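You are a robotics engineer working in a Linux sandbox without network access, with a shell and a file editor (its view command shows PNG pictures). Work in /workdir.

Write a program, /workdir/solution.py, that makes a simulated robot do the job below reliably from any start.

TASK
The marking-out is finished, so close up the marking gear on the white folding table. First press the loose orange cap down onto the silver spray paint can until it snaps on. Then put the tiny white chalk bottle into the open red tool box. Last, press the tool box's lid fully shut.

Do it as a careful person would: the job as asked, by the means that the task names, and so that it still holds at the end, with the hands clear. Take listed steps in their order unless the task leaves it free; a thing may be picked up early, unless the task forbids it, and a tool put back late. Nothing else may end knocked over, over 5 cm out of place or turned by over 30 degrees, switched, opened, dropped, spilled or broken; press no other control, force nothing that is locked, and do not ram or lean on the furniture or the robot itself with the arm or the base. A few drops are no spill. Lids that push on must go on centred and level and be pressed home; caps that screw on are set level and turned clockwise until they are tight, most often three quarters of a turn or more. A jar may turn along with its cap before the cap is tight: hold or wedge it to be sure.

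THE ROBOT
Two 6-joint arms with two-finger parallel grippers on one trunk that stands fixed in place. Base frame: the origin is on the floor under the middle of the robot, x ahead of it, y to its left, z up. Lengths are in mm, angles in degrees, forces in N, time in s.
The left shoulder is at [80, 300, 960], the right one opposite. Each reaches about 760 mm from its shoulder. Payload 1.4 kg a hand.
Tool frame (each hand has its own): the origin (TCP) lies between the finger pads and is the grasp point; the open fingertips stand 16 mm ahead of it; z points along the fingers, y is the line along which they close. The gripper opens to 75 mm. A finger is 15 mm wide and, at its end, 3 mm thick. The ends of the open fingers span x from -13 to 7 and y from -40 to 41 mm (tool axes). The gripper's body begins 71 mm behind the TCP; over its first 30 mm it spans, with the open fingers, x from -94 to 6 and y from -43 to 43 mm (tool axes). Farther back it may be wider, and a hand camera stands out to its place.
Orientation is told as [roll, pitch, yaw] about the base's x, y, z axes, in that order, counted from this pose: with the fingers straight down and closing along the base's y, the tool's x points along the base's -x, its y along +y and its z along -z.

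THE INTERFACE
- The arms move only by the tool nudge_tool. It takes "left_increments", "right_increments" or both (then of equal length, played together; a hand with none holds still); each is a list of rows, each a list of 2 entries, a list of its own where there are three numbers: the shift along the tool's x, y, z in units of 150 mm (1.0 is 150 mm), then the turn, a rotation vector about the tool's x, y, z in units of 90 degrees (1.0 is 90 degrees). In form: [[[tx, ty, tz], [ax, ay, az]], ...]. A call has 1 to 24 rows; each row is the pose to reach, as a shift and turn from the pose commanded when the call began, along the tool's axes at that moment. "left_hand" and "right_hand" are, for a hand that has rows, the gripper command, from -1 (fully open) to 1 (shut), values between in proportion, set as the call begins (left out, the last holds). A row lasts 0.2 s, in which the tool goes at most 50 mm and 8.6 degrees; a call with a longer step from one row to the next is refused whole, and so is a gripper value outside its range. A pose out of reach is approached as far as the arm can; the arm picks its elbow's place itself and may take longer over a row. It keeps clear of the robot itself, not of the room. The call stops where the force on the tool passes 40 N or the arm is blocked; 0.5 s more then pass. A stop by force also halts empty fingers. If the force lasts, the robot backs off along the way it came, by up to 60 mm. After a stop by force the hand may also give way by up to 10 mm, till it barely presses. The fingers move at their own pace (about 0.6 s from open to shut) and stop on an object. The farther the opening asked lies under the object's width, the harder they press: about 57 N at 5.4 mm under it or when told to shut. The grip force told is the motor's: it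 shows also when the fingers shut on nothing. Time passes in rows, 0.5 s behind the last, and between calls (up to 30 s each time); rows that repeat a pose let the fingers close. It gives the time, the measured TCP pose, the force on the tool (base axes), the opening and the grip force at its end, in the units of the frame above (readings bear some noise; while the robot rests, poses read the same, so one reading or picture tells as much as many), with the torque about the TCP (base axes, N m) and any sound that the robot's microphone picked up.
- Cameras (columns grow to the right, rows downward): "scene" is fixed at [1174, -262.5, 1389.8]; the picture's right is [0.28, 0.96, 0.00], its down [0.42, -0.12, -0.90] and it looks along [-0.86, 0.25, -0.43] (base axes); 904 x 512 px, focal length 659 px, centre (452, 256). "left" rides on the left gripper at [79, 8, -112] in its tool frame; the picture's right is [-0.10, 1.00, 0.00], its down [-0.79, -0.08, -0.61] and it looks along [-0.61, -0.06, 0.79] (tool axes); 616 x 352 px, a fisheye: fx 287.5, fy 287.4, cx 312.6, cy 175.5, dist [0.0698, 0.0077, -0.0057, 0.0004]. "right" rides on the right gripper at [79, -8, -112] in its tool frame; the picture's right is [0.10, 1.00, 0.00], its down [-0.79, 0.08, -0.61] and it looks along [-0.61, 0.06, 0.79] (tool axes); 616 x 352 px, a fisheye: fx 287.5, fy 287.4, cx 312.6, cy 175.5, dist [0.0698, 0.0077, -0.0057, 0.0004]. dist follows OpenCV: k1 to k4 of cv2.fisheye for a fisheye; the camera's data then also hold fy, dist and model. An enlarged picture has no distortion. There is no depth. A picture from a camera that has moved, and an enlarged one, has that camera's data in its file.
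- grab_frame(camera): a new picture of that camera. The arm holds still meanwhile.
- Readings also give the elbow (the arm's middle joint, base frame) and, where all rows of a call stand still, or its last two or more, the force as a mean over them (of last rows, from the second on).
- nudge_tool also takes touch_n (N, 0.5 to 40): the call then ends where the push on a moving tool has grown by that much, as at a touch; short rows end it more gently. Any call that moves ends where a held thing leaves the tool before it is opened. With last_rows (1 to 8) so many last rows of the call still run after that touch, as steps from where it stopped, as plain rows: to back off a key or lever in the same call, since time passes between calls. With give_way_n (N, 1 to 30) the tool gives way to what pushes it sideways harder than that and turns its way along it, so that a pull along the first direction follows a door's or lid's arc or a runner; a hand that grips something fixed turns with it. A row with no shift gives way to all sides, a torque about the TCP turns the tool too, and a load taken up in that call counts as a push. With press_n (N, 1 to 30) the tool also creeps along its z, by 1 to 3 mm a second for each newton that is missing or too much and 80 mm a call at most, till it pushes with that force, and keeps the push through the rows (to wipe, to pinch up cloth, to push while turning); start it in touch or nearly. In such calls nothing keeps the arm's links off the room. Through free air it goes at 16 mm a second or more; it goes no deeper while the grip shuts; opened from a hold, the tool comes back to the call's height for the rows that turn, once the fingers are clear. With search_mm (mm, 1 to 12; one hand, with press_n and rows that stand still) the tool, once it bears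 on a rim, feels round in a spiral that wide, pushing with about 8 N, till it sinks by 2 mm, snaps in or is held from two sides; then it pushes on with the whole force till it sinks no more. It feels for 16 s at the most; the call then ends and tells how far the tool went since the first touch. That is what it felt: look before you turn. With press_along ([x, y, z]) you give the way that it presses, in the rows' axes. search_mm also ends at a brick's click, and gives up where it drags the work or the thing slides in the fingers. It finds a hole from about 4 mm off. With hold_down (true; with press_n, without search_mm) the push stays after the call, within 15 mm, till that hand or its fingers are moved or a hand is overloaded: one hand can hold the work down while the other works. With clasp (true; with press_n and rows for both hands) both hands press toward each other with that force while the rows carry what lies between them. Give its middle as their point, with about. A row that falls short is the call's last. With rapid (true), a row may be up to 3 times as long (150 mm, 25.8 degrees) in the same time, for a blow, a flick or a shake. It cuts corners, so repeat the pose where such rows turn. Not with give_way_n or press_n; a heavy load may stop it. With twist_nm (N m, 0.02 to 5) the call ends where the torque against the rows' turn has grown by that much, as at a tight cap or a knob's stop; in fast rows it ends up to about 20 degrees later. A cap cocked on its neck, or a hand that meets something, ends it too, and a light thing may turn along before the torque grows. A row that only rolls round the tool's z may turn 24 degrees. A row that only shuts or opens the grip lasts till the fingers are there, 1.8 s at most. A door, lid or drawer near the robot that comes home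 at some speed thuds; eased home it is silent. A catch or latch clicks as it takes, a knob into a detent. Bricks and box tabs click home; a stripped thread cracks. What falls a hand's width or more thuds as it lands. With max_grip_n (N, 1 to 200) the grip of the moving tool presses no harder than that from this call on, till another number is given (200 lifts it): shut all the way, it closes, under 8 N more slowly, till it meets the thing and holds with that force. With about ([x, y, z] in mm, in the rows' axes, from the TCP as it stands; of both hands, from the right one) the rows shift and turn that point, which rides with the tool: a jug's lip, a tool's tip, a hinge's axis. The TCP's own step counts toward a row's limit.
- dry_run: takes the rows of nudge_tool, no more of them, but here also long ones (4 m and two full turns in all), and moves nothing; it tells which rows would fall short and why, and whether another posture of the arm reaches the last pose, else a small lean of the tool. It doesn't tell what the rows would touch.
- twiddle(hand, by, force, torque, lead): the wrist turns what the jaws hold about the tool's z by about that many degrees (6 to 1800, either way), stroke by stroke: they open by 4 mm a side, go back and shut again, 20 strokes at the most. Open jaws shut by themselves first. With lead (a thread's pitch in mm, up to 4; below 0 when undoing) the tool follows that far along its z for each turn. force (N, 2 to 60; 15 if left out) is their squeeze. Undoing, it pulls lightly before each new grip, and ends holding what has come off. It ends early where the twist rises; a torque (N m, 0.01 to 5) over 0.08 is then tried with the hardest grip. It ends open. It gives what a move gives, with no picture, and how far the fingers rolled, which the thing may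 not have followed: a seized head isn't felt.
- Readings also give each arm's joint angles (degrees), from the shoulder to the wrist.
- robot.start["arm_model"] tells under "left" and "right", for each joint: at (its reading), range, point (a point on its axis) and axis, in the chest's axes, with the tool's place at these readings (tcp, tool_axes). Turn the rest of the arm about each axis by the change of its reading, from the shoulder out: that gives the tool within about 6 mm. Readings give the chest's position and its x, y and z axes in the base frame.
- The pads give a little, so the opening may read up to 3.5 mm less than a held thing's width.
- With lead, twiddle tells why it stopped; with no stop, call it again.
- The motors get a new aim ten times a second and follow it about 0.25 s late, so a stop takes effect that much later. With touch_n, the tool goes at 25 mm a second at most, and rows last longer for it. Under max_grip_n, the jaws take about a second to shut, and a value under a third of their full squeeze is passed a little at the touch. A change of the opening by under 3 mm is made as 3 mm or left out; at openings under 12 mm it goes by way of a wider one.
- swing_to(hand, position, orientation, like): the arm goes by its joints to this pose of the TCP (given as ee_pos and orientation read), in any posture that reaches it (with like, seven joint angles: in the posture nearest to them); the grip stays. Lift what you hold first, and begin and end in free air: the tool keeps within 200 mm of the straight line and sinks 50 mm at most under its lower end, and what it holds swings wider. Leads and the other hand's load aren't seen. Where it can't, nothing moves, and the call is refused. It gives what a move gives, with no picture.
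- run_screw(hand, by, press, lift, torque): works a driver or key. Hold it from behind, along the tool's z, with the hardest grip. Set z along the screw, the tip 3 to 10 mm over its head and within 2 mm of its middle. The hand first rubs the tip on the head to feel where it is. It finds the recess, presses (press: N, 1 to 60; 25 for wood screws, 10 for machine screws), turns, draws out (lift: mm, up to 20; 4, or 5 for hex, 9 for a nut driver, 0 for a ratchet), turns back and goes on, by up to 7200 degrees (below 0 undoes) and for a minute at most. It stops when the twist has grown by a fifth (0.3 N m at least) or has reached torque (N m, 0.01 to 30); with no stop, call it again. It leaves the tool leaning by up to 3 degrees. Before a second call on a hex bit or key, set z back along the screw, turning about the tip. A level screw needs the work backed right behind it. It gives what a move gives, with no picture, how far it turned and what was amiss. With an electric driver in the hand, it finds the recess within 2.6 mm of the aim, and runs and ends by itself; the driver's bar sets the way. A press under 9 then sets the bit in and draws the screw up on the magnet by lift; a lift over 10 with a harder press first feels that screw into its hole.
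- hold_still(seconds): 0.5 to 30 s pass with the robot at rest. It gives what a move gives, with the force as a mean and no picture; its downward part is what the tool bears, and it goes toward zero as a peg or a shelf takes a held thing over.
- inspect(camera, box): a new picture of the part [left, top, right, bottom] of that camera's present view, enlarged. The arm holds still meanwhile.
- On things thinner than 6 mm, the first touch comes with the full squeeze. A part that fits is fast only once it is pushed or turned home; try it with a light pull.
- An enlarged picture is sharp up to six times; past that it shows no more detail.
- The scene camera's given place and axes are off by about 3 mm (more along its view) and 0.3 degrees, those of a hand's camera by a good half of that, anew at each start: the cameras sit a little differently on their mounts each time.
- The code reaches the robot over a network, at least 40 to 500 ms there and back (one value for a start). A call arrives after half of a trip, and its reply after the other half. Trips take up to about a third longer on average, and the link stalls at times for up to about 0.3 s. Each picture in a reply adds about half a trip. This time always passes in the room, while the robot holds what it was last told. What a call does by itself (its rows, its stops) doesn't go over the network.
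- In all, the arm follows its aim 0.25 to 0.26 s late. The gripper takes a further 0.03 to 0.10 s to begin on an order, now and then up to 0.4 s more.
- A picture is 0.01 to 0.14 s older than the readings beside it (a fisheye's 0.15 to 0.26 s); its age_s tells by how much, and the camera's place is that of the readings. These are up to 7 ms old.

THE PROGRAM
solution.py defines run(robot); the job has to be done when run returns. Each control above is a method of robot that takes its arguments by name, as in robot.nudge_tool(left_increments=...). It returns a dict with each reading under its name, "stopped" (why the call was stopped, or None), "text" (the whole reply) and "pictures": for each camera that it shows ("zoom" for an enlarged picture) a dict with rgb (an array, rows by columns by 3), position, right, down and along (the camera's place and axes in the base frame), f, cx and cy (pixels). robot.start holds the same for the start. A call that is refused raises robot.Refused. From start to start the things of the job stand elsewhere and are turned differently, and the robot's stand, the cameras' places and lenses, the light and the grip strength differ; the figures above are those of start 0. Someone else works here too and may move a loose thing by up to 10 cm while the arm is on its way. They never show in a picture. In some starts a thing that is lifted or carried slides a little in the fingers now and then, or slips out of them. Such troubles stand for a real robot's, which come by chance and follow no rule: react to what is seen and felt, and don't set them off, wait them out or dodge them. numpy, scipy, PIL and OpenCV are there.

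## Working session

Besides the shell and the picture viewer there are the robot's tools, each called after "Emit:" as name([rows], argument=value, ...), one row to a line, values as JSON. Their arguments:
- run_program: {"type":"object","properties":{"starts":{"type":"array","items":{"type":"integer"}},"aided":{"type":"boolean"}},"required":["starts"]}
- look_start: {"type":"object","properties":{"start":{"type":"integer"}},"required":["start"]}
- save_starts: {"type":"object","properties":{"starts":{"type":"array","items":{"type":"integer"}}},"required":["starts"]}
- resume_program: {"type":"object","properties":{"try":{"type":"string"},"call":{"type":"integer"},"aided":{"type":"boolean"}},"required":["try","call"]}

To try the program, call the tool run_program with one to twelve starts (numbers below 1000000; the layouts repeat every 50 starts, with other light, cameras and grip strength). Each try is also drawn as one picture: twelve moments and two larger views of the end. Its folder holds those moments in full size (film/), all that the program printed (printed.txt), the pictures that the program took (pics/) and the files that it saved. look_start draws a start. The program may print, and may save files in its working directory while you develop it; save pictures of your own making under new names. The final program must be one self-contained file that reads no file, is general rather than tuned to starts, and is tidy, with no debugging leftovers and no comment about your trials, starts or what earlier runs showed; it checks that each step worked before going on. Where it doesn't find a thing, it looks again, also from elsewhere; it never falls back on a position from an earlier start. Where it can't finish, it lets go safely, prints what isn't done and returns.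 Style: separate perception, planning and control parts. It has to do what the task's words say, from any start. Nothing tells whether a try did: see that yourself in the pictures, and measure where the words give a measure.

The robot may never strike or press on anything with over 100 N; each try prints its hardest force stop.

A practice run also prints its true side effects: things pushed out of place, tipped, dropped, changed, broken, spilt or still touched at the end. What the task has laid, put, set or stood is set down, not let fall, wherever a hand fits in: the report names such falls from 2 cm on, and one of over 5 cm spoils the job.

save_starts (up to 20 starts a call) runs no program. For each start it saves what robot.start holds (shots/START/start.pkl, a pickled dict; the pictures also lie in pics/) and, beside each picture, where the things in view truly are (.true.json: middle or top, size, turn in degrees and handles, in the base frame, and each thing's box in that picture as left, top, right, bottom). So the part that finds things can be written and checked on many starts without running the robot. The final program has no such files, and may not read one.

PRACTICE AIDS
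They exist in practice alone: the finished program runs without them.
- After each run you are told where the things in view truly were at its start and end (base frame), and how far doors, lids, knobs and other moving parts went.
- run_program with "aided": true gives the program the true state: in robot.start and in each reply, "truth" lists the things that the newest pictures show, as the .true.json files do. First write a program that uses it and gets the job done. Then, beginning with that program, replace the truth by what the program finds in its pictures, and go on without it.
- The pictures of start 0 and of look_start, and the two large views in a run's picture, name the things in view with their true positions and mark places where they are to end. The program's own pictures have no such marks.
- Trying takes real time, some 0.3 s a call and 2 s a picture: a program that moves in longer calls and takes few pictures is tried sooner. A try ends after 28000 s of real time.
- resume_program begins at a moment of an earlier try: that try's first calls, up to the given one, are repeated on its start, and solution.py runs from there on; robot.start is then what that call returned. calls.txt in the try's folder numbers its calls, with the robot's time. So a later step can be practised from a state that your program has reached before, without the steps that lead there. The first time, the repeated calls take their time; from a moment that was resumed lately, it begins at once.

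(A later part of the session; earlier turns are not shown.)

View /workdir/runs/002_start1/pics/000_scene.png

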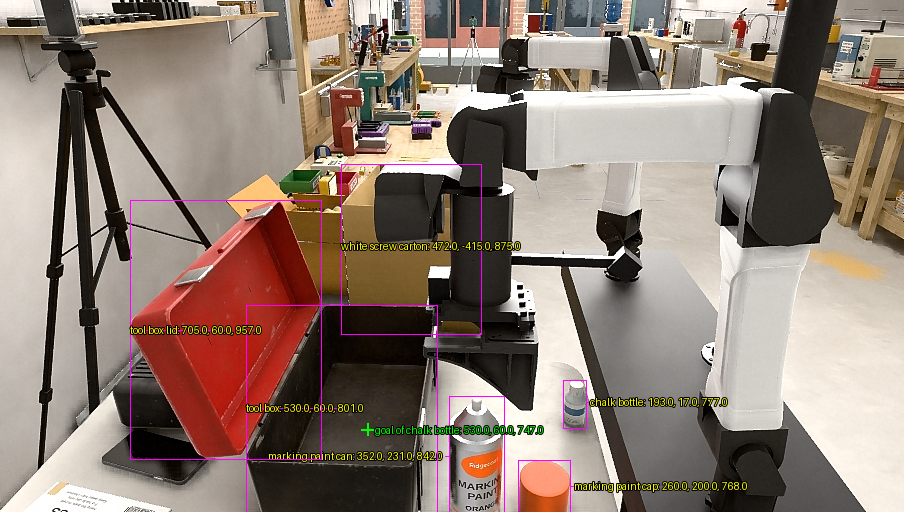

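```bash
cd /workdir && cat > tab.py <<'E'
import pickle,json,glob,numpy as np
for s in range(30):
    d=pickle.load(open(f'shots/{s}/start.pkl','rb'))
    T={}
    for c in ('scene','left','right'):
        for t in json.load(open(f'shots/{s}/pics/000_{c}.true.json'))['things']: T.setdefault(t['name'],t)
    print('==',s,'cam',d['pictures']['scene']['position'],'f',d['pictures']['scene']['f'],'L',d['left_ee_pos'],'R',d['right_ee_pos'],'chest',d['chest position'], 'sh', d['arm_model']['left']['point'][0], d['arm_model']['right']['point'][0])
    for n,t in T.items():
        print('   ',n,t.get('centre'),t.get('size'),t.get('yaw'),t.get('foot_top_z'),t.get('pivot',''),t.get('axis',''),t.get('now',''))
E
python3 tab.py
```

```text
== 0 cam [1174.  -262.5 1389.8] f 659.3 L [397.6, 296.5, 885.9] R [389.6, -223.4, 885.2] chest [-0.0, -0.0, 960.0] sh [60.0, 300.0, -40.9] [60.0, -300.0, -40.9]
    marking paint can [409.0, 99.0, 842.0] [66.0, 66.0, 205.0] -130.0 [740.0, 945.0]   
    chalk bottle [271.0, -15.0, 777.0] [34.0, 34.0, 75.0] 60.0 [740.0, 815.0]   
    tool box [580.0, -40.0, 801.0] [400.0, 208.0, 123.0] -90.0 [740.0, 863.0]   
    tool box lid [755.0, -40.0, 957.0] None None None [686.0, -40.0, 864.0] [0.0, 1.0, 0.0] 105.0
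    delivery note [470.0, 340.0, 740.0] None None None   
    marking paint cap [310.0, 100.0, 768.0] [68.0, 66.0, 57.0] 0.0 [740.0, 797.0]   
    travel mug lid [650.0, 465.0, 938.0] [86.0, 86.0, 26.0] 0.0 [925.0, 951.0]   
    travel mug [650.0, 465.0, 833.0] [84.0, 82.0, 185.0] 0.0 [740.0, 925.0]   
    white screw carton [522.0, -515.0, 875.0] [275.0, 310.0, 270.0] -4.0 [740.0, 1010.0]   
== 1 cam [ 354.7  803.2 1380. ] f 587.5 L [306.1, 302.5, 1032.8] R [236.5, -462.4, 1034.3] chest [0.0, 0.0, 960.1] sh [60.0, 300.0, -40.9] [60.0, -300.0, -40.9]
    marking paint can [352.0, 231.0, 842.0] [66.0, 66.0, 205.0] -159.0 [740.0, 945.0]   
    chalk bottle [193.0, 17.0, 777.0] [34.0, 34.0, 75.0] -71.0 [740.0, 815.0]   
    tool box [530.0, 60.0, 801.0] [400.0, 208.0, 123.0] -90.0 [740.0, 863.0]   
    tool box lid [705.0, 60.0, 957.0] None None None [636.0, 60.0, 864.0] [0.0, 1.0, 0.0] 105.0
    marking paint cap [260.0, 200.0, 768.0] [68.0, 66.0, 57.0] 0.0 [740.0, 797.0]   
    white screw carton [472.0, -415.0, 875.0] [275.0, 310.0, 270.0] -4.0 [740.0, 1010.0]   
    delivery note [420.0, 440.0, 740.0] None None None   
    ceiling clip box [364.0, -706.0, 752.0] [70.0, 90.0, 25.0] 10.0 [740.0, 765.0]   
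    power load box [485.0, -665.0, 802.0] [55.0, 65.0, 45.0] 8.0 [780.0, 825.0]   
    travel mug lid [600.0, 565.0, 938.0] [86.0, 86.0, 26.0] 0.0 [925.0, 951.0]   
    drive pin box [475.0, -675.0, 760.0] [130.0, 75.0, 40.0] 52.0 [740.0, 780.0]   
    travel mug [600.0, 565.0, 833.0] [84.0, 82.0, 185.0] 0.0 [740.0, 925.0]   
== 2 cam [ 189.3  -24.  2191.4] f 703.4 L [397.8, 298.9, 884.6] R [483.1, -195.0, 876.5] chest [0.1, 0.1, 960.0] sh [60.0, 300.0, -40.9] [60.0, -300.0, -40.9]
    marking paint can [345.0, 56.0, 842.0] [66.0, 66.0, 205.0] -84.0 [740.0, 945.0]   
    chalk bottle [392.0, -140.0, 777.0] [34.0, 34.0, 75.0] -44.0 [740.0, 815.0]   
    tool box [568.0, -98.0, 801.0] [400.0, 208.0, 123.0] 91.0 [740.0, 863.0]   
    tool box lid [393.0, -101.0, 957.0] None None None [462.0, -100.0, 864.0] [0.02, -1.0, 0.0] 105.0
    delivery note [420.0, 290.0, 740.0] None None None   
    travel mug lid [600.0, 415.0, 938.0] [86.0, 86.0, 26.0] 0.0 [925.0, 951.0]   
    travel mug [600.0, 415.0, 833.0] [84.0, 82.0, 185.0] 0.0 [740.0, 925.0]   
    marking paint cap [260.0, 50.0, 768.0] [68.0, 66.0, 57.0] 0.0 [740.0, 797.0]   
    screw box [530.0, -510.0, 775.0] [100.0, 75.0, 60.0] -4.0 [745.0, 805.0]   
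    site radio volume dial [814.0, -267.0, 838.0] None None None [814.0, -267.0, 825.0] [0.0, 0.0, -1.0] 0.0
    white screw carton [472.0, -565.0, 875.0] [275.0, 310.0, 270.0] -4.0 [740.0, 1010.0]   
    site radio [850.0, -197.0, 782.0] [150.0, 240.0, 85.0] 0.0 [740.0, 825.0]   
    folding plan table [578.0, 617.0, 370.0] [845.0, 1865.0, 740.0] 0.0 [0.0, 740.0]   
    mobile phone [830.0, -20.0, 744.0] [73.0, 152.0, 9.0] 75.0 [740.0, 749.0]   
    site radio tuning dial [886.0, -267.0, 838.0] None None None [886.0, -267.0, 825.0] [0.0, 0.0, -1.0] 0.0
== 3 cam [  57.3 -771.1 1204.6] f 614.5 L [397.2, 302.4, 886.1] R [387.8, -223.8, 885.1] chest [0.0, 0.0, 959.9] sh [60.0, 300.0, -40.9] [60.0, -300.0, -40.9]
    marking paint can [379.0, 79.0, 842.0] [66.0, 66.0, 205.0] -87.0 [740.0, 945.0]   
    chalk bottle [295.0, -49.0, 777.0] [34.0, 34.0, 75.0] 165.0 [740.0, 815.0]   
    tool box [530.0, -40.0, 801.0] [400.0, 208.0, 123.0] -90.0 [740.0, 863.0]   
    tool box lid [705.0, -40.0, 957.0] None None None [636.0, -40.0, 864.0] [0.0, 1.0, 0.0] 105.0
    delivery note [420.0, 340.0, 740.0] None None None   
    travel mug lid [600.0, 465.0, 938.0] [86.0, 86.0, 26.0] 0.0 [925.0, 951.0]   
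    travel mug [600.0, 465.0, 833.0] [84.0, 82.0, 185.0] 0.0 [740.0, 925.0]   
    marking paint cap [260.0, 100.0, 768.0] [68.0, 66.0, 57.0] 0.0 [740.0, 797.0]   
    white screw carton [472.0, -515.0, 875.0] [275.0, 310.0, 270.0] -4.0 [740.0, 1010.0]   
    anchor box [810.0, 220.0, 777.0] [170.0, 100.0, 75.0] -12.0 [740.0, 815.0]   
    folding plan table [578.0, 667.0, 370.0] [845.0, 1865.0, 740.0] 0.0 [0.0, 740.0]   
    orange carton back flap [744.0, -490.0, 918.0] None None None [742.0, -514.0, 872.0] [-1.0, 0.09, 0.0] 118.0
== 4 cam [-362.4 1356.4 1384.9] f 703.4 L [396.8, 298.6, 886.4] R [389.3, -223.2, 885.5] chest [0.1, -0.0, 960.0] sh [60.0, 300.0, -40.9] [60.0, -300.0, -40.9]
    marking paint can [421.0, 90.0, 842.0] [66.0, 66.0, 205.0] 100.0 [740.0, 945.0]   
    chalk bottle [439.0, -145.0, 777.0] [34.0, 34.0, 75.0] 83.0 [740.0, 815.0]   
    tool box [580.0, -40.0, 801.0] [400.0, 208.0, 123.0] -90.0 [740.0, 863.0]   
    tool box lid [755.0, -40.0, 957.0] None None None [686.0, -40.0, 864.0] [0.0, 1.0, 0.0] 105.0
    delivery note [470.0, 340.0, 740.0] None None None   
    marking paint cap [310.0, 100.0, 768.0] [68.0, 66.0, 57.0] 0.0 [740.0, 797.0]   
    travel mug lid [650.0, 465.0, 938.0] [86.0, 86.0, 26.0] 0.0 [925.0, 951.0]   
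    travel mug [650.0, 465.0, 833.0] [84.0, 82.0, 185.0] 0.0 [740.0, 925.0]   
    white screw carton [522.0, -515.0, 875.0] [275.0, 310.0, 270.0] -4.0 [740.0, 1010.0]   
== 5 cam [ 528.6  882.2 1253. ] f 640.4 L [398.0, 302.0, 889.8] R [391.0, -218.2, 887.9] chest [0.0, -0.1, 960.1] sh [60.0, 300.0, -40.9] [60.0, -300.0, -40.9]
    marking paint can [360.0, 130.0, 842.0] [66.0, 66.0, 205.0] -131.0 [740.0, 945.0]   
    chalk bottle [270.0, -44.0, 777.0] [34.0, 34.0, 75.0] -168.0 [740.0, 815.0]   
    tool box [530.0, 10.0, 801.0] [400.0, 208.0, 123.0] -90.0 [740.0, 863.0]   
    tool box lid [705.0, 10.0, 957.0] None None None [636.0, 10.0, 864.0] [0.0, 1.0, 0.0] 105.0
    delivery note [420.0, 390.0, 740.0] None None None   
    marking paint cap [260.0, 150.0, 768.0] [68.0, 66.0, 57.0] 0.0 [740.0, 797.0]   
    white screw carton [472.0, -465.0, 875.0] [275.0, 310.0, 270.0] -4.0 [740.0, 1010.0]   
    travel mug lid [600.0, 515.0, 938.0] [86.0, 86.0, 26.0] 0.0 [925.0, 951.0]   
    travel mug [600.0, 515.0, 833.0] [84.0, 82.0, 185.0] 0.0 [740.0, 925.0]   
    orange carton back flap [744.0, -440.0, 918.0] None None None [742.0, -464.0, 872.0] [-1.0, 0.09, 0.0] 118.0
    anchor box [810.0, 270.0, 777.0] [170.0, 100.0, 75.0] -12.0 [740.0, 815.0]   
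    small grey table [575.0, -570.0, 370.0] [520.0, 690.0, 740.0] 0.0 [0.0, 740.0]   
== 6 cam [ -85.5 1471.1 1547.6] f 703.4 L [396.7, 298.4, 885.5] R [386.7, -222.2, 884.7] chest [-0.1, -0.0, 959.8] sh [60.0, 300.0, -40.9] [60.0, -300.0, -40.9]
    marking paint can [367.0, 79.0, 842.0] [66.0, 66.0, 205.0] 25.0 [740.0, 945.0]   
    chalk bottle [358.0, -44.0, 777.0] [34.0, 34.0, 75.0] 132.0 [740.0, 815.0]   
    tool box [530.0, -40.0, 801.0] [400.0, 208.0, 123.0] -90.0 [740.0, 863.0]   
    tool box lid [705.0, -40.0, 957.0] None None None [636.0, -40.0, 864.0] [0.0, 1.0, 0.0] 105.0
    delivery note [420.0, 340.0, 740.0] None None None   
    marking paint cap [260.0, 100.0, 768.0] [68.0, 66.0, 57.0] 0.0 [740.0, 797.0]   
    travel mug lid [600.0, 465.0, 938.0] [86.0, 86.0, 26.0] 0.0 [925.0, 951.0]   
    travel mug [600.0, 465.0, 833.0] [84.0, 82.0, 185.0] 0.0 [740.0, 925.0]   
    white screw carton [472.0, -515.0, 875.0] [275.0, 310.0, 270.0] -4.0 [740.0, 1010.0]   
    anchor box [810.0, 220.0, 777.0] [170.0, 100.0, 75.0] -12.0 [740.0, 815.0]   
    orange carton back flap [744.0, -490.0, 918.0] None None None [742.0, -514.0, 872.0] [-1.0, 0.09, 0.0] 118.0
    folding plan table [578.0, 667.0, 370.0] [845.0, 1865.0, 740.0] 0.0 [0.0, 740.0]   
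== 7 cam [1157.3  420.4 1367.4] f 572.7 L [397.2, 302.7, 886.0] R [387.5, -223.8, 884.9] chest [-0.2, -0.1, 960.0] sh [60.0, 300.0, -40.9] [60.0, -300.0, -40.9]
    marking paint can [357.0, 84.0, 842.0] [66.0, 66.0, 205.0] -7.0 [740.0, 945.0]   
    chalk bottle [274.0, -35.0, 777.0] [34.0, 34.0, 75.0] 82.0 [740.0, 815.0]   
    tool box [596.0, -33.0, 801.0] [400.0, 208.0, 123.0] -89.0 [740.0, 863.0]   
    tool box lid [771.0, -31.0, 957.0] None None None [702.0, -32.0, 864.0] [-0.01, 1.0, 0.0] 105.0
    delivery note [420.0, 340.0, 740.0] None None None   
    travel mug lid [600.0, 465.0, 938.0] [86.0, 86.0, 26.0] 0.0 [925.0, 951.0]   
    travel mug [600.0, 465.0, 833.0] [84.0, 82.0, 185.0] 0.0 [740.0, 925.0]   
    marking paint cap [260.0, 100.0, 768.0] [68.0, 66.0, 57.0] 0.0 [740.0, 797.0]   
    white screw carton [472.0, -515.0, 875.0] [275.0, 310.0, 270.0] -4.0 [740.0, 1010.0]   
    site radio volume dial [814.0, -217.0, 838.0] None None None [814.0, -217.0, 825.0] [0.0, 0.0, -1.0] 0.0
    anchor box [810.0, 220.0, 777.0] [170.0, 100.0, 75.0] -12.0 [740.0, 815.0]   
    folding plan table [578.0, 667.0, 370.0] [845.0, 1865.0, 740.0] 0.0 [0.0, 740.0]   
    orange carton back flap [744.0, -490.0, 918.0] None None None [742.0, -514.0, 872.0] [-1.0, 0.09, 0.0] 118.0
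== 8 cam [1069.5  547.2 1342.7] f 548.7 L [397.0, 300.1, 886.0] R [387.4, -221.6, 884.9] chest [-0.1, -0.0, 960.2] sh [60.0, 300.0, -40.9] [60.0, -300.0, -40.9]
    marking paint can [399.0, 24.0, 842.0] [66.0, 66.0, 205.0] 145.0 [740.0, 945.0]   
    chalk bottle [376.0, -139.0, 777.0] [34.0, 34.0, 75.0] 122.0 [740.0, 815.0]   
    tool box [580.0, 10.0, 801.0] [400.0, 208.0, 123.0] -90.0 [740.0, 863.0]   
    tool box lid [755.0, 10.0, 957.0] None None None [686.0, 10.0, 864.0] [0.0, 1.0, 0.0] 105.0
    delivery note [470.0, 390.0, 740.0] None None None   
    marking paint cap [310.0, 150.0, 768.0] [68.0, 66.0, 57.0] 0.0 [740.0, 797.0]   
    white screw carton [522.0, -465.0, 875.0] [275.0, 310.0, 270.0] -4.0 [740.0, 1010.0]   
    travel mug lid [650.0, 515.0, 938.0] [86.0, 86.0, 26.0] 0.0 [925.0, 951.0]   
    travel mug [650.0, 515.0, 833.0] [84.0, 82.0, 185.0] 0.0 [740.0, 925.0]   
== 9 cam [ -43.5 1452.9 1517.8] f 703.4 L [396.8, 299.5, 885.4] R [302.6, -300.3, 884.6] chest [-0.2, -0.0, 960.1] sh [60.0, 300.0, -40.9] [60.0, -300.0, -40.9]
    marking paint can [443.0, 15.0, 842.0] [66.0, 66.0, 205.0] -1.0 [740.0, 945.0]   
    chalk bottle [397.0, -60.0, 777.0] [34.0, 34.0, 75.0] -163.0 [740.0, 815.0]   
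    tool box [666.0, -36.0, 801.0] [400.0, 208.0, 123.0] 83.0 [740.0, 863.0]   
    tool box lid [492.0, -16.0, 957.0] None None None [561.0, -24.0, 864.0] [-0.11, -0.99, 0.0] 105.0
    delivery note [520.0, 340.0, 740.0] None None None   
    marking paint cap [360.0, 100.0, 768.0] [68.0, 66.0, 57.0] 0.0 [740.0, 797.0]   
    white screw carton [572.0, -515.0, 875.0] [275.0, 310.0, 270.0] -4.0 [740.0, 1010.0]   
    travel mug lid [700.0, 465.0, 938.0] [86.0, 86.0, 26.0] 0.0 [925.0, 951.0]   
    travel mug [700.0, 465.0, 833.0] [84.0, 82.0, 185.0] 0.0 [740.0, 925.0]   
== 10 cam [1051.4  479.3 1343.1] f 583.9 L [399.1, 300.1, 885.9] R [397.9, -301.2, 884.6] chest [-0.1, -0.1, 960.0] sh [60.0, 300.0, -40.9] [60.0, -300.0, -40.9]
    marking paint can [366.0, 85.0, 842.0] [66.0, 66.0, 205.0] 100.0 [740.0, 945.0]   
    chalk bottle [331.0, -155.0, 777.0] [34.0, 34.0, 75.0] -168.0 [740.0, 815.0]   
    tool box [530.0, -90.0, 801.0] [400.0, 208.0, 123.0] -90.0 [740.0, 863.0]   
    tool box lid [705.0, -90.0, 957.0] None None None [636.0, -90.0, 864.0] [0.0, 1.0, 0.0] 105.0
    delivery note [420.0, 290.0, 740.0] None None None   
    travel mug lid [600.0, 415.0, 938.0] [86.0, 86.0, 26.0] 0.0 [925.0, 951.0]   
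    travel mug [600.0, 415.0, 833.0] [84.0, 82.0, 185.0] 0.0 [740.0, 925.0]   
    white screw carton [472.0, -565.0, 875.0] [275.0, 310.0, 270.0] -4.0 [740.0, 1010.0]   
    marking paint cap [260.0, 50.0, 768.0] [68.0, 66.0, 57.0] 0.0 [740.0, 797.0]   
    folding plan table [578.0, 617.0, 370.0] [845.0, 1865.0, 740.0] 0.0 [0.0, 740.0]   
    site radio volume dial [814.0, -267.0, 838.0] None None None [814.0, -267.0, 825.0] [0.0, 0.0, -1.0] 0.0
    orange carton back flap [744.0, -540.0, 918.0] None None None [742.0, -564.0, 872.0] [-1.0, 0.09, 0.0] 118.0
    anchor box [810.0, 170.0, 777.0] [170.0, 100.0, 75.0] -12.0 [740.0, 815.0]   
== 11 cam [ 914.4 -599.5 1371.4] f 621.4 L [398.0, 302.1, 888.6] R [392.2, -220.6, 887.4] chest [0.0, 0.1, 959.9] sh [60.0, 300.0, -40.9] [60.0, -300.0, -40.9]
    marking paint can [405.0, 75.0, 842.0] [66.0, 66.0, 205.0] 22.0 [740.0, 945.0]   
    chalk bottle [370.0, -79.0, 777.0] [34.0, 34.0, 75.0] -36.0 [740.0, 815.0]   
    tool box [580.0, 10.0, 801.0] [400.0, 208.0, 123.0] -90.0 [740.0, 863.0]   
    tool box lid [755.0, 10.0, 957.0] None None None [686.0, 10.0, 864.0] [0.0, 1.0, 0.0] 105.0
    delivery note [470.0, 390.0, 740.0] None None None   
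    marking paint cap [310.0, 150.0, 768.0] [68.0, 66.0, 57.0] 0.0 [740.0, 797.0]   
    white screw carton [522.0, -465.0, 875.0] [275.0, 310.0, 270.0] -4.0 [740.0, 1010.0]   
    travel mug lid [650.0, 515.0, 938.0] [86.0, 86.0, 26.0] 0.0 [925.0, 951.0]   
    travel mug [650.0, 515.0, 833.0] [84.0, 82.0, 185.0] 0.0 [740.0, 925.0]   
== 12 cam [1039.  -456.3 1353. ] f 656.4 L [397.5, 297.7, 883.9] R [386.9, -221.0, 884.3] chest [-0.1, -0.0, 960.0] sh [60.0, 300.0, -40.9] [60.0, -300.0, -40.9]
    marking paint can [367.0, 106.0, 842.0] [66.0, 66.0, 205.0] -96.0 [740.0, 945.0]   
    chalk bottle [331.0, 22.0, 777.0] [34.0, 34.0, 75.0] 167.0 [740.0, 815.0]   
    tool box [530.0, -40.0, 801.0] [400.0, 208.0, 123.0] -90.0 [740.0, 863.0]   
    tool box lid [705.0, -40.0, 957.0] None None None [636.0, -40.0, 864.0] [0.0, 1.0, 0.0] 105.0
    delivery note [420.0, 340.0, 740.0] None None None   
    marking paint cap [260.0, 100.0, 768.0] [68.0, 66.0, 57.0] 0.0 [740.0, 797.0]   
    travel mug lid [600.0, 465.0, 938.0] [86.0, 86.0, 26.0] 0.0 [925.0, 951.0]   
    travel mug [600.0, 465.0, 833.0] [84.0, 82.0, 185.0] 0.0 [740.0, 925.0]   
    white screw carton [472.0, -515.0, 875.0] [275.0, 310.0, 270.0] -4.0 [740.0, 1010.0]   
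    anchor box [810.0, 220.0, 777.0] [170.0, 100.0, 75.0] -12.0 [740.0, 815.0]   
    orange carton back flap [744.0, -490.0, 918.0] None None None [742.0, -514.0, 872.0] [-1.0, 0.09, 0.0] 118.0
== 13 cam [1055.7  472.9 1373.4] f 556.4 L [398.3, 298.2, 886.9] R [387.3, -219.2, 886.1] chest [-0.1, -0.1, 959.9] sh [60.0, 300.0, -40.9] [60.0, -300.0, -40.9]
    marking paint can [373.0, 91.0, 842.0] [66.0, 66.0, 205.0] 170.0 [740.0, 945.0]   
    chalk bottle [271.0, -53.0, 777.0] [34.0, 34.0, 75.0] 51.0 [740.0, 815.0]   
    tool box [530.0, 10.0, 801.0] [400.0, 208.0, 123.0] -90.0 [740.0, 863.0]   
    tool box lid [705.0, 10.0, 957.0] None None None [636.0, 10.0, 864.0] [0.0, 1.0, 0.0] 105.0
    delivery note [420.0, 390.0, 740.0] None None None   
    marking paint cap [260.0, 150.0, 768.0] [68.0, 66.0, 57.0] 0.0 [740.0, 797.0]   
< truncated lines 166-198 >
... 300.0, -40.9] [60.0, -300.0, -40.9]
    marking paint can [448.0, -30.0, 842.0] [66.0, 66.0, 205.0] 15.0 [740.0, 945.0]   
    chalk bottle [275.0, -149.0, 777.0] [34.0, 34.0, 75.0] -134.0 [740.0, 815.0]   
    tool box [618.0, -107.0, 801.0] [400.0, 208.0, 123.0] -91.0 [740.0, 863.0]   
    tool box lid [793.0, -109.0, 957.0] None None None [724.0, -108.0, 864.0] [0.01, 1.0, 0.0] 105.0
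    delivery note [470.0, 290.0, 740.0] None None None   
    travel mug lid [650.0, 415.0, 938.0] [86.0, 86.0, 26.0] 0.0 [925.0, 951.0]   
    marking paint cap [310.0, 50.0, 768.0] [68.0, 66.0, 57.0] 0.0 [740.0, 797.0]   
    travel mug [650.0, 415.0, 833.0] [84.0, 82.0, 185.0] 0.0 [740.0, 925.0]   
    white screw carton [522.0, -565.0, 875.0] [275.0, 310.0, 270.0] -4.0 [740.0, 1010.0]   
    folding plan table [628.0, 617.0, 370.0] [845.0, 1865.0, 740.0] 0.0 [0.0, 740.0]   
== 17 cam [ 323.  -126.4 1939.7] f 645.6 L [397.7, 301.5, 885.0] R [396.6, -302.4, 884.3] chest [-0.2, 0.1, 960.1] sh [60.0, 300.0, -40.9] [60.0, -300.0, -40.9]
    marking paint can [295.0, 149.0, 842.0] [66.0, 66.0, 205.0] -83.0 [740.0, 945.0]   
    chalk bottle [422.0, -202.0, 777.0] [34.0, 34.0, 75.0] -117.0 [740.0, 815.0]   
    tool box [597.0, -96.0, 801.0] [400.0, 208.0, 123.0] -85.0 [740.0, 863.0]   
    tool box lid [771.0, -82.0, 957.0] None None None [703.0, -87.0, 864.0] [-0.08, 1.0, 0.0] 105.0
    delivery note [470.0, 290.0, 740.0] None None None   
    screw box [462.0, -510.0, 775.0] [100.0, 75.0, 60.0] -4.0 [745.0, 805.0]   
    travel mug lid [650.0, 415.0, 938.0] [86.0, 86.0, 26.0] 0.0 [925.0, 951.0]   
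    travel mug [650.0, 415.0, 833.0] [84.0, 82.0, 185.0] 0.0 [740.0, 925.0]   
    marking paint cap [310.0, 50.0, 768.0] [68.0, 66.0, 57.0] 0.0 [740.0, 797.0]   
    white screw carton [522.0, -565.0, 875.0] [275.0, 310.0, 270.0] -4.0 [740.0, 1010.0]   
    folding plan table [628.0, 617.0, 370.0] [845.0, 1865.0, 740.0] 0.0 [0.0, 740.0]   
== 18 cam [1077.7  511.9 1384.2] f 589.1 L [398.1, 302.7, 885.6] R [397.6, -300.8, 884.4] chest [-0.1, -0.1, 960.1] sh [60.0, 300.0, -40.9] [60.0, -300.0, -40.9]
    marking paint can [434.0, -40.0, 842.0] [66.0, 66.0, 205.0] -11.0 [740.0, 945.0]   
    chalk bottle [378.0, -168.0, 777.0] [34.0, 34.0, 75.0] 117.0 [740.0, 815.0]   
    tool box [605.0, -105.0, 801.0] [400.0, 208.0, 123.0] -85.0 [740.0, 863.0]   
    tool box lid [779.0, -91.0, 957.0] None None None [711.0, -97.0, 864.0] [-0.08, 1.0, 0.0] 105.0
    delivery note [470.0, 290.0, 740.0] None None None   
    travel mug lid [650.0, 415.0, 938.0] [86.0, 86.0, 26.0] 0.0 [925.0, 951.0]   
    travel mug [650.0, 415.0, 833.0] [84.0, 82.0, 185.0] 0.0 [740.0, 925.0]   
    marking paint cap [310.0, 50.0, 768.0] [68.0, 66.0, 57.0] 0.0 [740.0, 797.0]   
    white screw carton [522.0, -565.0, 875.0] [275.0, 310.0, 270.0] -4.0 [740.0, 1010.0]   
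    folding plan table [628.0, 617.0, 370.0] [845.0, 1865.0, 740.0] 0.0 [0.0, 740.0]   
== 19 cam [1185.3  271.7 1394.2] f 585.4 L [400.0, 297.0, 886.1] R [385.0, -222.7, 885.8] chest [0.1, 0.2, 960.1] sh [60.0, 300.0, -40.9] [60.0, -300.0, -40.9]
    marking paint can [417.0, 187.0, 842.0] [66.0, 66.0, 205.0] -100.0 [740.0, 945.0]   
    chalk bottle [251.0, -51.0, 777.0] [34.0, 34.0, 75.0] 22.0 [740.0, 815.0]   
    tool box [580.0, 10.0, 801.0] [400.0, 208.0, 123.0] -90.0 [740.0, 863.0]   
    tool box lid [755.0, 10.0, 957.0] None None None [686.0, 10.0, 864.0] [0.0, 1.0, 0.0] 105.0
    delivery note [470.0, 390.0, 740.0] None None None   
    marking paint cap [310.0, 150.0, 768.0] [68.0, 66.0, 57.0] 0.0 [740.0, 797.0]   
    white screw carton [522.0, -465.0, 875.0] [275.0, 310.0, 270.0] -4.0 [740.0, 1010.0]   
    travel mug lid [650.0, 515.0, 938.0] [86.0, 86.0, 26.0] 0.0 [925.0, 951.0]   
    travel mug [650.0, 515.0, 833.0] [84.0, 82.0, 185.0] 0.0 [740.0, 925.0]   
== 20 cam [1068.9  957.8 1418.4] f 703.4 L [397.0, 299.5, 884.9] R [397.5, -297.7, 884.2] chest [0.0, -0.0, 960.1] sh [60.0, 300.0, -40.9] [60.0, -300.0, -40.9]
    marking paint can [362.0, 48.0, 842.0] [66.0, 66.0, 205.0] -80.0 [740.0, 945.0]   
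    chalk bottle [350.0, -48.0, 777.0] [34.0, 34.0, 75.0] 2.0 [740.0, 815.0]   
    tool box [552.0, -85.0, 801.0] [400.0, 208.0, 123.0] -91.0 [740.0, 863.0]   
    tool box lid [727.0, -88.0, 957.0] None None None [658.0, -87.0, 864.0] [0.02, 1.0, 0.0] 105.0
    delivery note [420.0, 290.0, 740.0] None None None   
    travel mug lid [600.0, 415.0, 938.0] [86.0, 86.0, 26.0] 0.0 [925.0, 951.0]   
    travel mug [600.0, 415.0, 833.0] [84.0, 82.0, 185.0] 0.0 [740.0, 925.0]   
    white screw carton [472.0, -565.0, 875.0] [275.0, 310.0, 270.0] -4.0 [740.0, 1010.0]   
    marking paint cap [260.0, 50.0, 768.0] [68.0, 66.0, 57.0] 0.0 [740.0, 797.0]   
    folding plan table [578.0, 617.0, 370.0] [845.0, 1865.0, 740.0] 0.0 [0.0, 740.0]   
    site radio volume dial [814.0, -267.0, 838.0] None None None [814.0, -267.0, 825.0] [0.0, 0.0, -1.0] 0.0
    orange carton back flap [744.0, -540.0, 918.0] None None None [742.0, -564.0, 872.0] [-1.0, 0.09, 0.0] 118.0
    anchor box [810.0, 170.0, 777.0] [170.0, 100.0, 75.0] -12.0 [740.0, 815.0]   
== 21 cam [  58.8 1156.5 1378.3] f 703.4 L [397.1, 299.0, 886.4] R [398.1, -299.6, 885.7] chest [-0.0, 0.0, 960.0] sh [60.0, 300.0, -40.9] [60.0, -300.0, -40.9]
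    marking paint can [385.0, -60.0, 842.0] [66.0, 66.0, 205.0] 37.0 [740.0, 945.0]   
    chalk bottle [290.0, -139.0, 777.0] [34.0, 34.0, 75.0] 97.0 [740.0, 815.0]   
    tool box [596.0, -87.0, 801.0] [400.0, 208.0, 123.0] -83.0 [740.0, 863.0]   
    tool box lid [769.0, -65.0, 957.0] None None None [701.0, -73.0, 864.0] [-0.13, 0.99, 0.0] 105.0
    delivery note [470.0, 290.0, 740.0] None None None   
    travel mug lid [650.0, 415.0, 938.0] [86.0, 86.0, 26.0] 0.0 [925.0, 951.0]   
    marking paint cap [310.0, 50.0, 768.0] [68.0, 66.0, 57.0] 0.0 [740.0, 797.0]   
    travel mug [650.0, 415.0, 833.0] [84.0, 82.0, 185.0] 0.0 [740.0, 925.0]   
    white screw carton [522.0, -565.0, 875.0] [275.0, 310.0, 270.0] -4.0 [740.0, 1010.0]   
    folding plan table [628.0, 617.0, 370.0] [845.0, 1865.0, 740.0] 0.0 [0.0, 740.0]   
== 22 cam [   34.6 -1393.1  1697.2] f 703.4 L [397.3, 297.9, 885.8] R [389.7, -220.8, 885.9] chest [0.0, -0.1, 959.9] sh [60.0, 300.0, -40.9] [60.0, -300.0, -40.9]
    marking paint can [352.0, 74.0, 842.0] [66.0, 66.0, 205.0] -149.0 [740.0, 945.0]   
    chalk bottle [391.0, -23.0, 777.0] [34.0, 34.0, 75.0] 111.0 [740.0, 815.0]   
    tool box [530.0, -40.0, 801.0] [400.0, 208.0, 123.0] -90.0 [740.0, 863.0]   
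    tool box lid [705.0, -40.0, 957.0] None None None [636.0, -40.0, 864.0] [0.0, 1.0, 0.0] 105.0
    delivery note [420.0, 340.0, 740.0] None None None   
    screw box [412.0, -460.0, 775.0] [100.0, 75.0, 60.0] -4.0 [745.0, 805.0]   
    marking paint cap [260.0, 100.0, 768.0] [68.0, 66.0, 57.0] 0.0 [740.0, 797.0]   
    travel mug lid [600.0, 465.0, 938.0] [86.0, 86.0, 26.0] 0.0 [925.0, 951.0]   
    travel mug [600.0, 465.0, 833.0] [84.0, 82.0, 185.0] 0.0 [740.0, 925.0]   
    white screw carton [472.0, -515.0, 875.0] [275.0, 310.0, 270.0] -4.0 [740.0, 1010.0]   
    site radio volume dial [814.0, -217.0, 838.0] None None None [814.0, -217.0, 825.0] [0.0, 0.0, -1.0] 0.0
    anchor box [810.0, 220.0, 777.0] [170.0, 100.0, 75.0] -12.0 [740.0, 815.0]   
    orange carton back flap [744.0, -490.0, 918.0] None None None [742.0, -514.0, 872.0] [-1.0, 0.09, 0.0] 118.0
    folding plan table [578.0, 667.0, 370.0] [845.0, 1865.0, 740.0] 0.0 [0.0, 740.0]   
== 23 cam [ 255.5  817.2 1343.3] f 572.9 L [398.5, 301.2, 884.8] R [388.2, -221.8, 883.8] chest [0.1, 0.0, 959.9] sh [60.0, 300.0, -40.9] [60.0, -300.0, -40.9]
    marking paint can [360.0, 104.0, 842.0] [66.0, 66.0, 205.0] 45.0 [740.0, 945.0]   
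    chalk bottle [362.0, -107.0, 777.0] [34.0, 34.0, 75.0] 132.0 [740.0, 815.0]   
    tool box [530.0, -40.0, 801.0] [400.0, 208.0, 123.0] -90.0 [740.0, 863.0]   
    tool box lid [705.0, -40.0, 957.0] None None None [636.0, -40.0, 864.0] [0.0, 1.0, 0.0] 105.0
    delivery note [420.0, 340.0, 740.0] None None None   
    travel mug lid [600.0, 465.0, 938.0] [86.0, 86.0, 26.0] 0.0 [925.0, 951.0]   
    travel mug [600.0, 465.0, 833.0] [84.0, 82.0, 185.0] 0.0 [740.0, 925.0]   
    marking paint cap [260.0, 100.0, 768.0] [68.0, 66.0, 57.0] 0.0 [740.0, 797.0]   
    white screw carton [472.0, -515.0, 875.0] [275.0, 310.0, 270.0] -4.0 [740.0, 1010.0]   
    anchor box [810.0, 220.0, 777.0] [170.0, 100.0, 75.0] -12.0 [740.0, 815.0]   
    orange carton back flap [744.0, -490.0, 918.0] None None None [742.0, -514.0, 872.0] [-1.0, 0.09, 0.0] 118.0
    folding plan table [578.0, 667.0, 370.0] [845.0, 1865.0, 740.0] 0.0 [0.0, 740.0]   
== 24 cam [ 337.5 -768.6 1338.1] f 601.3 L [397.5, 300.4, 886.0] R [387.9, -219.4, 885.2] chest [-0.1, 0.1, 960.0] sh [60.0, 300.0, -40.9] [60.0, -300.0, -40.9]
    marking paint can [360.0, 64.0, 842.0] [66.0, 66.0, 205.0] 177.0 [740.0, 945.0]   
    chalk bottle [365.0, -73.0, 777.0] [34.0, 34.0, 75.0] 68.0 [740.0, 815.0]   
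    tool box [530.0, -40.0, 801.0] [400.0, 208.0, 123.0] -90.0 [740.0, 863.0]   
    tool box lid [705.0, -40.0, 957.0] None None None [636.0, -40.0, 864.0] [0.0, 1.0, 0.0] 105.0
    delivery note [420.0, 340.0, 740.0] None None None   
    travel mug lid [600.0, 465.0, 938.0] [86.0, 86.0, 26.0] 0.0 [925.0, 951.0]   
    marking paint cap [260.0, 100.0, 768.0] [68.0, 66.0, 57.0] 0.0 [740.0, 797.0]   
    travel mug [600.0, 465.0, 833.0] [84.0, 82.0, 185.0] 0.0 [740.0, 925.0]   
    white screw carton [472.0, -515.0, 875.0] [275.0, 310.0, 270.0] -4.0 [740.0, 1010.0]   
    site radio volume dial [814.0, -217.0, 838.0] None None None [814.0, -217.0, 825.0] [0.0, 0.0, -1.0] 0.0
    anchor box [810.0, 220.0, 777.0] [170.0, 100.0, 75.0] -12.0 [740.0, 815.0]   
    folding plan table [578.0, 667.0, 370.0] [845.0, 1865.0, 740.0] 0.0 [0.0, 740.0]   
== 25 cam [1015.5  620.6 1341.6] f 631.2 L [399.9, 299.7, 885.7] R [398.0, -302.1, 884.5] chest [-0.0, 0.0, 960.1] sh [60.0, 300.0, -40.9] [60.0, -300.0, -40.9]
    marking paint can [378.0, -86.0, 842.0] [66.0, 66.0, 205.0] 84.0 [740.0, 945.0]   
    chalk bottle [455.0, -121.0, 777.0] [34.0, 34.0, 75.0] -171.0 [740.0, 815.0]   
    tool box [630.0, -140.0, 801.0] [400.0, 208.0, 123.0] -90.0 [740.0, 863.0]   
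    tool box lid [805.0, -140.0, 957.0] None None None [736.0, -140.0, 864.0] [0.0, 1.0, 0.0] 105.0
    delivery note [520.0, 240.0, 740.0] None None None   
    travel mug lid [700.0, 365.0, 938.0] [86.0, 86.0, 26.0] 0.0 [925.0, 951.0]   
    travel mug [700.0, 365.0, 833.0] [84.0, 82.0, 185.0] 0.0 [740.0, 925.0]   
    marking paint cap [360.0, 0.0, 768.0] [68.0, 66.0, 57.0] 0.0 [740.0, 797.0]   
    white screw carton [572.0, -615.0, 875.0] [275.0, 310.0, 270.0] -4.0 [740.0, 1010.0]   
    folding plan table [678.0, 567.0, 370.0] [845.0, 1865.0, 740.0] 0.0 [0.0, 740.0]   
== 26 cam [ 960.   657.3 1318.8] f 613.8 L [397.7, 302.6, 886.5] R [398.7, -300.0, 885.8] chest [0.0, -0.1, 959.8] sh [60.0, 300.0, -40.9] [60.0, -300.0, -40.9]
    marking paint can [413.0, -10.0, 842.0] [66.0, 66.0, 205.0] 109.0 [740.0, 945.0]   
    chalk bottle [246.0, -54.0, 777.0] [34.0, 34.0, 75.0] -149.0 [740.0, 815.0]   
    tool box [580.0, -90.0, 801.0] [400.0, 208.0, 123.0] -90.0 [740.0, 863.0]   
    tool box lid [755.0, -90.0, 957.0] None None None [686.0, -90.0, 864.0] [0.0, 1.0, 0.0] 105.0
    delivery note [470.0, 290.0, 740.0] None None None   
    travel mug lid [650.0, 415.0, 938.0] [86.0, 86.0, 26.0] 0.0 [925.0, 951.0]   
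    travel mug [650.0, 415.0, 833.0] [84.0, 82.0, 185.0] 0.0 [740.0, 925.0]   
    marking paint cap [310.0, 50.0, 768.0] [68.0, 66.0, 57.0] 0.0 [740.0, 797.0]   
    white screw carton [522.0, -565.0, 875.0] [275.0, 310.0, 270.0] -4.0 [740.0, 1010.0]   
    folding plan table [628.0, 617.0, 370.0] [845.0, 1865.0, 740.0] 0.0 [0.0, 740.0]   
== 27 cam [-154.4 1430.4 1592.8] f 703.4 L [397.4, 299.3, 884.2] R [385.5, -219.7, 883.9] chest [-0.0, -0.1, 960.0] sh [60.0, 300.0, -40.9] [60.0, -300.0, -40.9]
    marking paint can [369.0, 148.0, 842.0] [66.0, 66.0, 205.0] -131.0 [740.0, 945.0]   
    chalk bottle [372.0, 63.0, 777.0] [34.0, 34.0, 75.0] 127.0 [740.0, 815.0]   
    tool box [534.0, -9.0, 801.0] [400.0, 208.0, 123.0] -90.0 [740.0, 863.0]   
    tool box lid [709.0, -9.0, 957.0] None None None [640.0, -9.0, 864.0] [0.0, 1.0, 0.0] 105.0
    delivery note [420.0, 390.0, 740.0] None None None   
    marking paint cap [260.0, 150.0, 768.0] [68.0, 66.0, 57.0] 0.0 [740.0, 797.0]   
    white screw carton [472.0, -465.0, 875.0] [275.0, 310.0, 270.0] -4.0 [740.0, 1010.0]   
    travel mug lid [600.0, 515.0, 938.0] [86.0, 86.0, 26.0] 0.0 [925.0, 951.0]   
    travel mug [600.0, 515.0, 833.0] [84.0, 82.0, 185.0] 0.0 [740.0, 925.0]   
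    orange carton back flap [744.0, -440.0, 918.0] None None None [742.0, -464.0, 872.0] [-1.0, 0.09, 0.0] 118.0
    anchor box [810.0, 270.0, 777.0] [170.0, 100.0, 75.0] -12.0 [740.0, 815.0]   
    small grey table [575.0, -570.0, 370.0] [520.0, 690.0, 740.0] 0.0 [0.0, 740.0]   
== 28 cam [1119.   457.6 1371.7] f 578.9 L [397.2, 298.8, 884.5] R [389.7, -221.2, 885.0] chest [0.0, 0.1, 960.0] sh [60.0, 300.0, -40.9] [60.0, -300.0, -40.9]
    marking paint can [408.0, 98.0, 842.0] [66.0, 66.0, 205.0] -131.0 [740.0, 945.0]   
    chalk bottle [381.0, -108.0, 777.0] [34.0, 34.0, 75.0] 75.0 [740.0, 815.0]   
    tool box [580.0, -40.0, 801.0] [400.0, 208.0, 123.0] -90.0 [740.0, 863.0]   
    tool box lid [755.0, -40.0, 957.0] None None None [686.0, -40.0, 864.0] [0.0, 1.0, 0.0] 105.0
    delivery note [470.0, 340.0, 740.0] None None None   
    marking paint cap [310.0, 100.0, 768.0] [68.0, 66.0, 57.0] 0.0 [740.0, 797.0]   
    travel mug lid [650.0, 465.0, 938.0] [86.0, 86.0, 26.0] 0.0 [925.0, 951.0]   
    travel mug [650.0, 465.0, 833.0] [84.0, 82.0, 185.0] 0.0 [740.0, 925.0]   
    white screw carton [522.0, -515.0, 875.0] [275.0, 310.0, 270.0] -4.0 [740.0, 1010.0]   
== 29 cam [1086.4  517.2 1346.6] f 573.2 L [397.8, 297.8, 887.0] R [398.7, -299.7, 885.7] chest [0.1, -0.0, 960.2] sh [60.0, 300.0, -40.9] [60.0, -300.0, -40.9]
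    marking paint can [399.0, 44.0, 842.0] [66.0, 66.0, 205.0] -163.0 [740.0, 945.0]   
    chalk bottle [358.0, -39.0, 777.0] [34.0, 34.0, 75.0] 14.0 [740.0, 815.0]   
    tool box [598.0, -76.0, 801.0] [400.0, 208.0, 123.0] -92.0 [740.0, 863.0]   
    tool box lid [773.0, -81.0, 957.0] None None None [704.0, -79.0, 864.0] [0.03, 1.0, 0.0] 105.0
    delivery note [470.0, 290.0, 740.0] None None None   
    travel mug lid [650.0, 415.0, 938.0] [86.0, 86.0, 26.0] 0.0 [925.0, 951.0]   
    marking paint cap [310.0, 50.0, 768.0] [68.0, 66.0, 57.0] 0.0 [740.0, 797.0]   
    travel mug [650.0, 415.0, 833.0] [84.0, 82.0, 185.0] 0.0 [740.0, 925.0]   
    white screw carton [522.0, -565.0, 875.0] [275.0, 310.0, 270.0] -4.0 [740.0, 1010.0]   
    folding plan table [628.0, 617.0, 370.0] [845.0, 1865.0, 740.0] 0.0 [0.0, 740.0]   
```

```bash
cd /workdir && mkdir -p view && cat > mont.py <<'E'
import pickle,numpy as np,cv2
for k in range(3):
    ims=[]
    for s in range(k*10,k*10+10):
        d=pickle.load(open(f'shots/{s}/start.pkl','rb'))
        im=cv2.resize(d['pictures']['scene']['rgb'],(602,341),interpolation=cv2.INTER_AREA)
        cv2.putText(im,str(s),(5,25),0,0.9,(255,255,0),2)
        ims.append(im)
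    ims+= [ims[0]*0]*2
    M=np.vstack([np.hstack(ims[i*3:i*3+3]) for i in range(4)])
    cv2.imwrite(f'view/m{k}.png',M[...,::-1])
E
python3 mont.py
```

```text
(no output)
```

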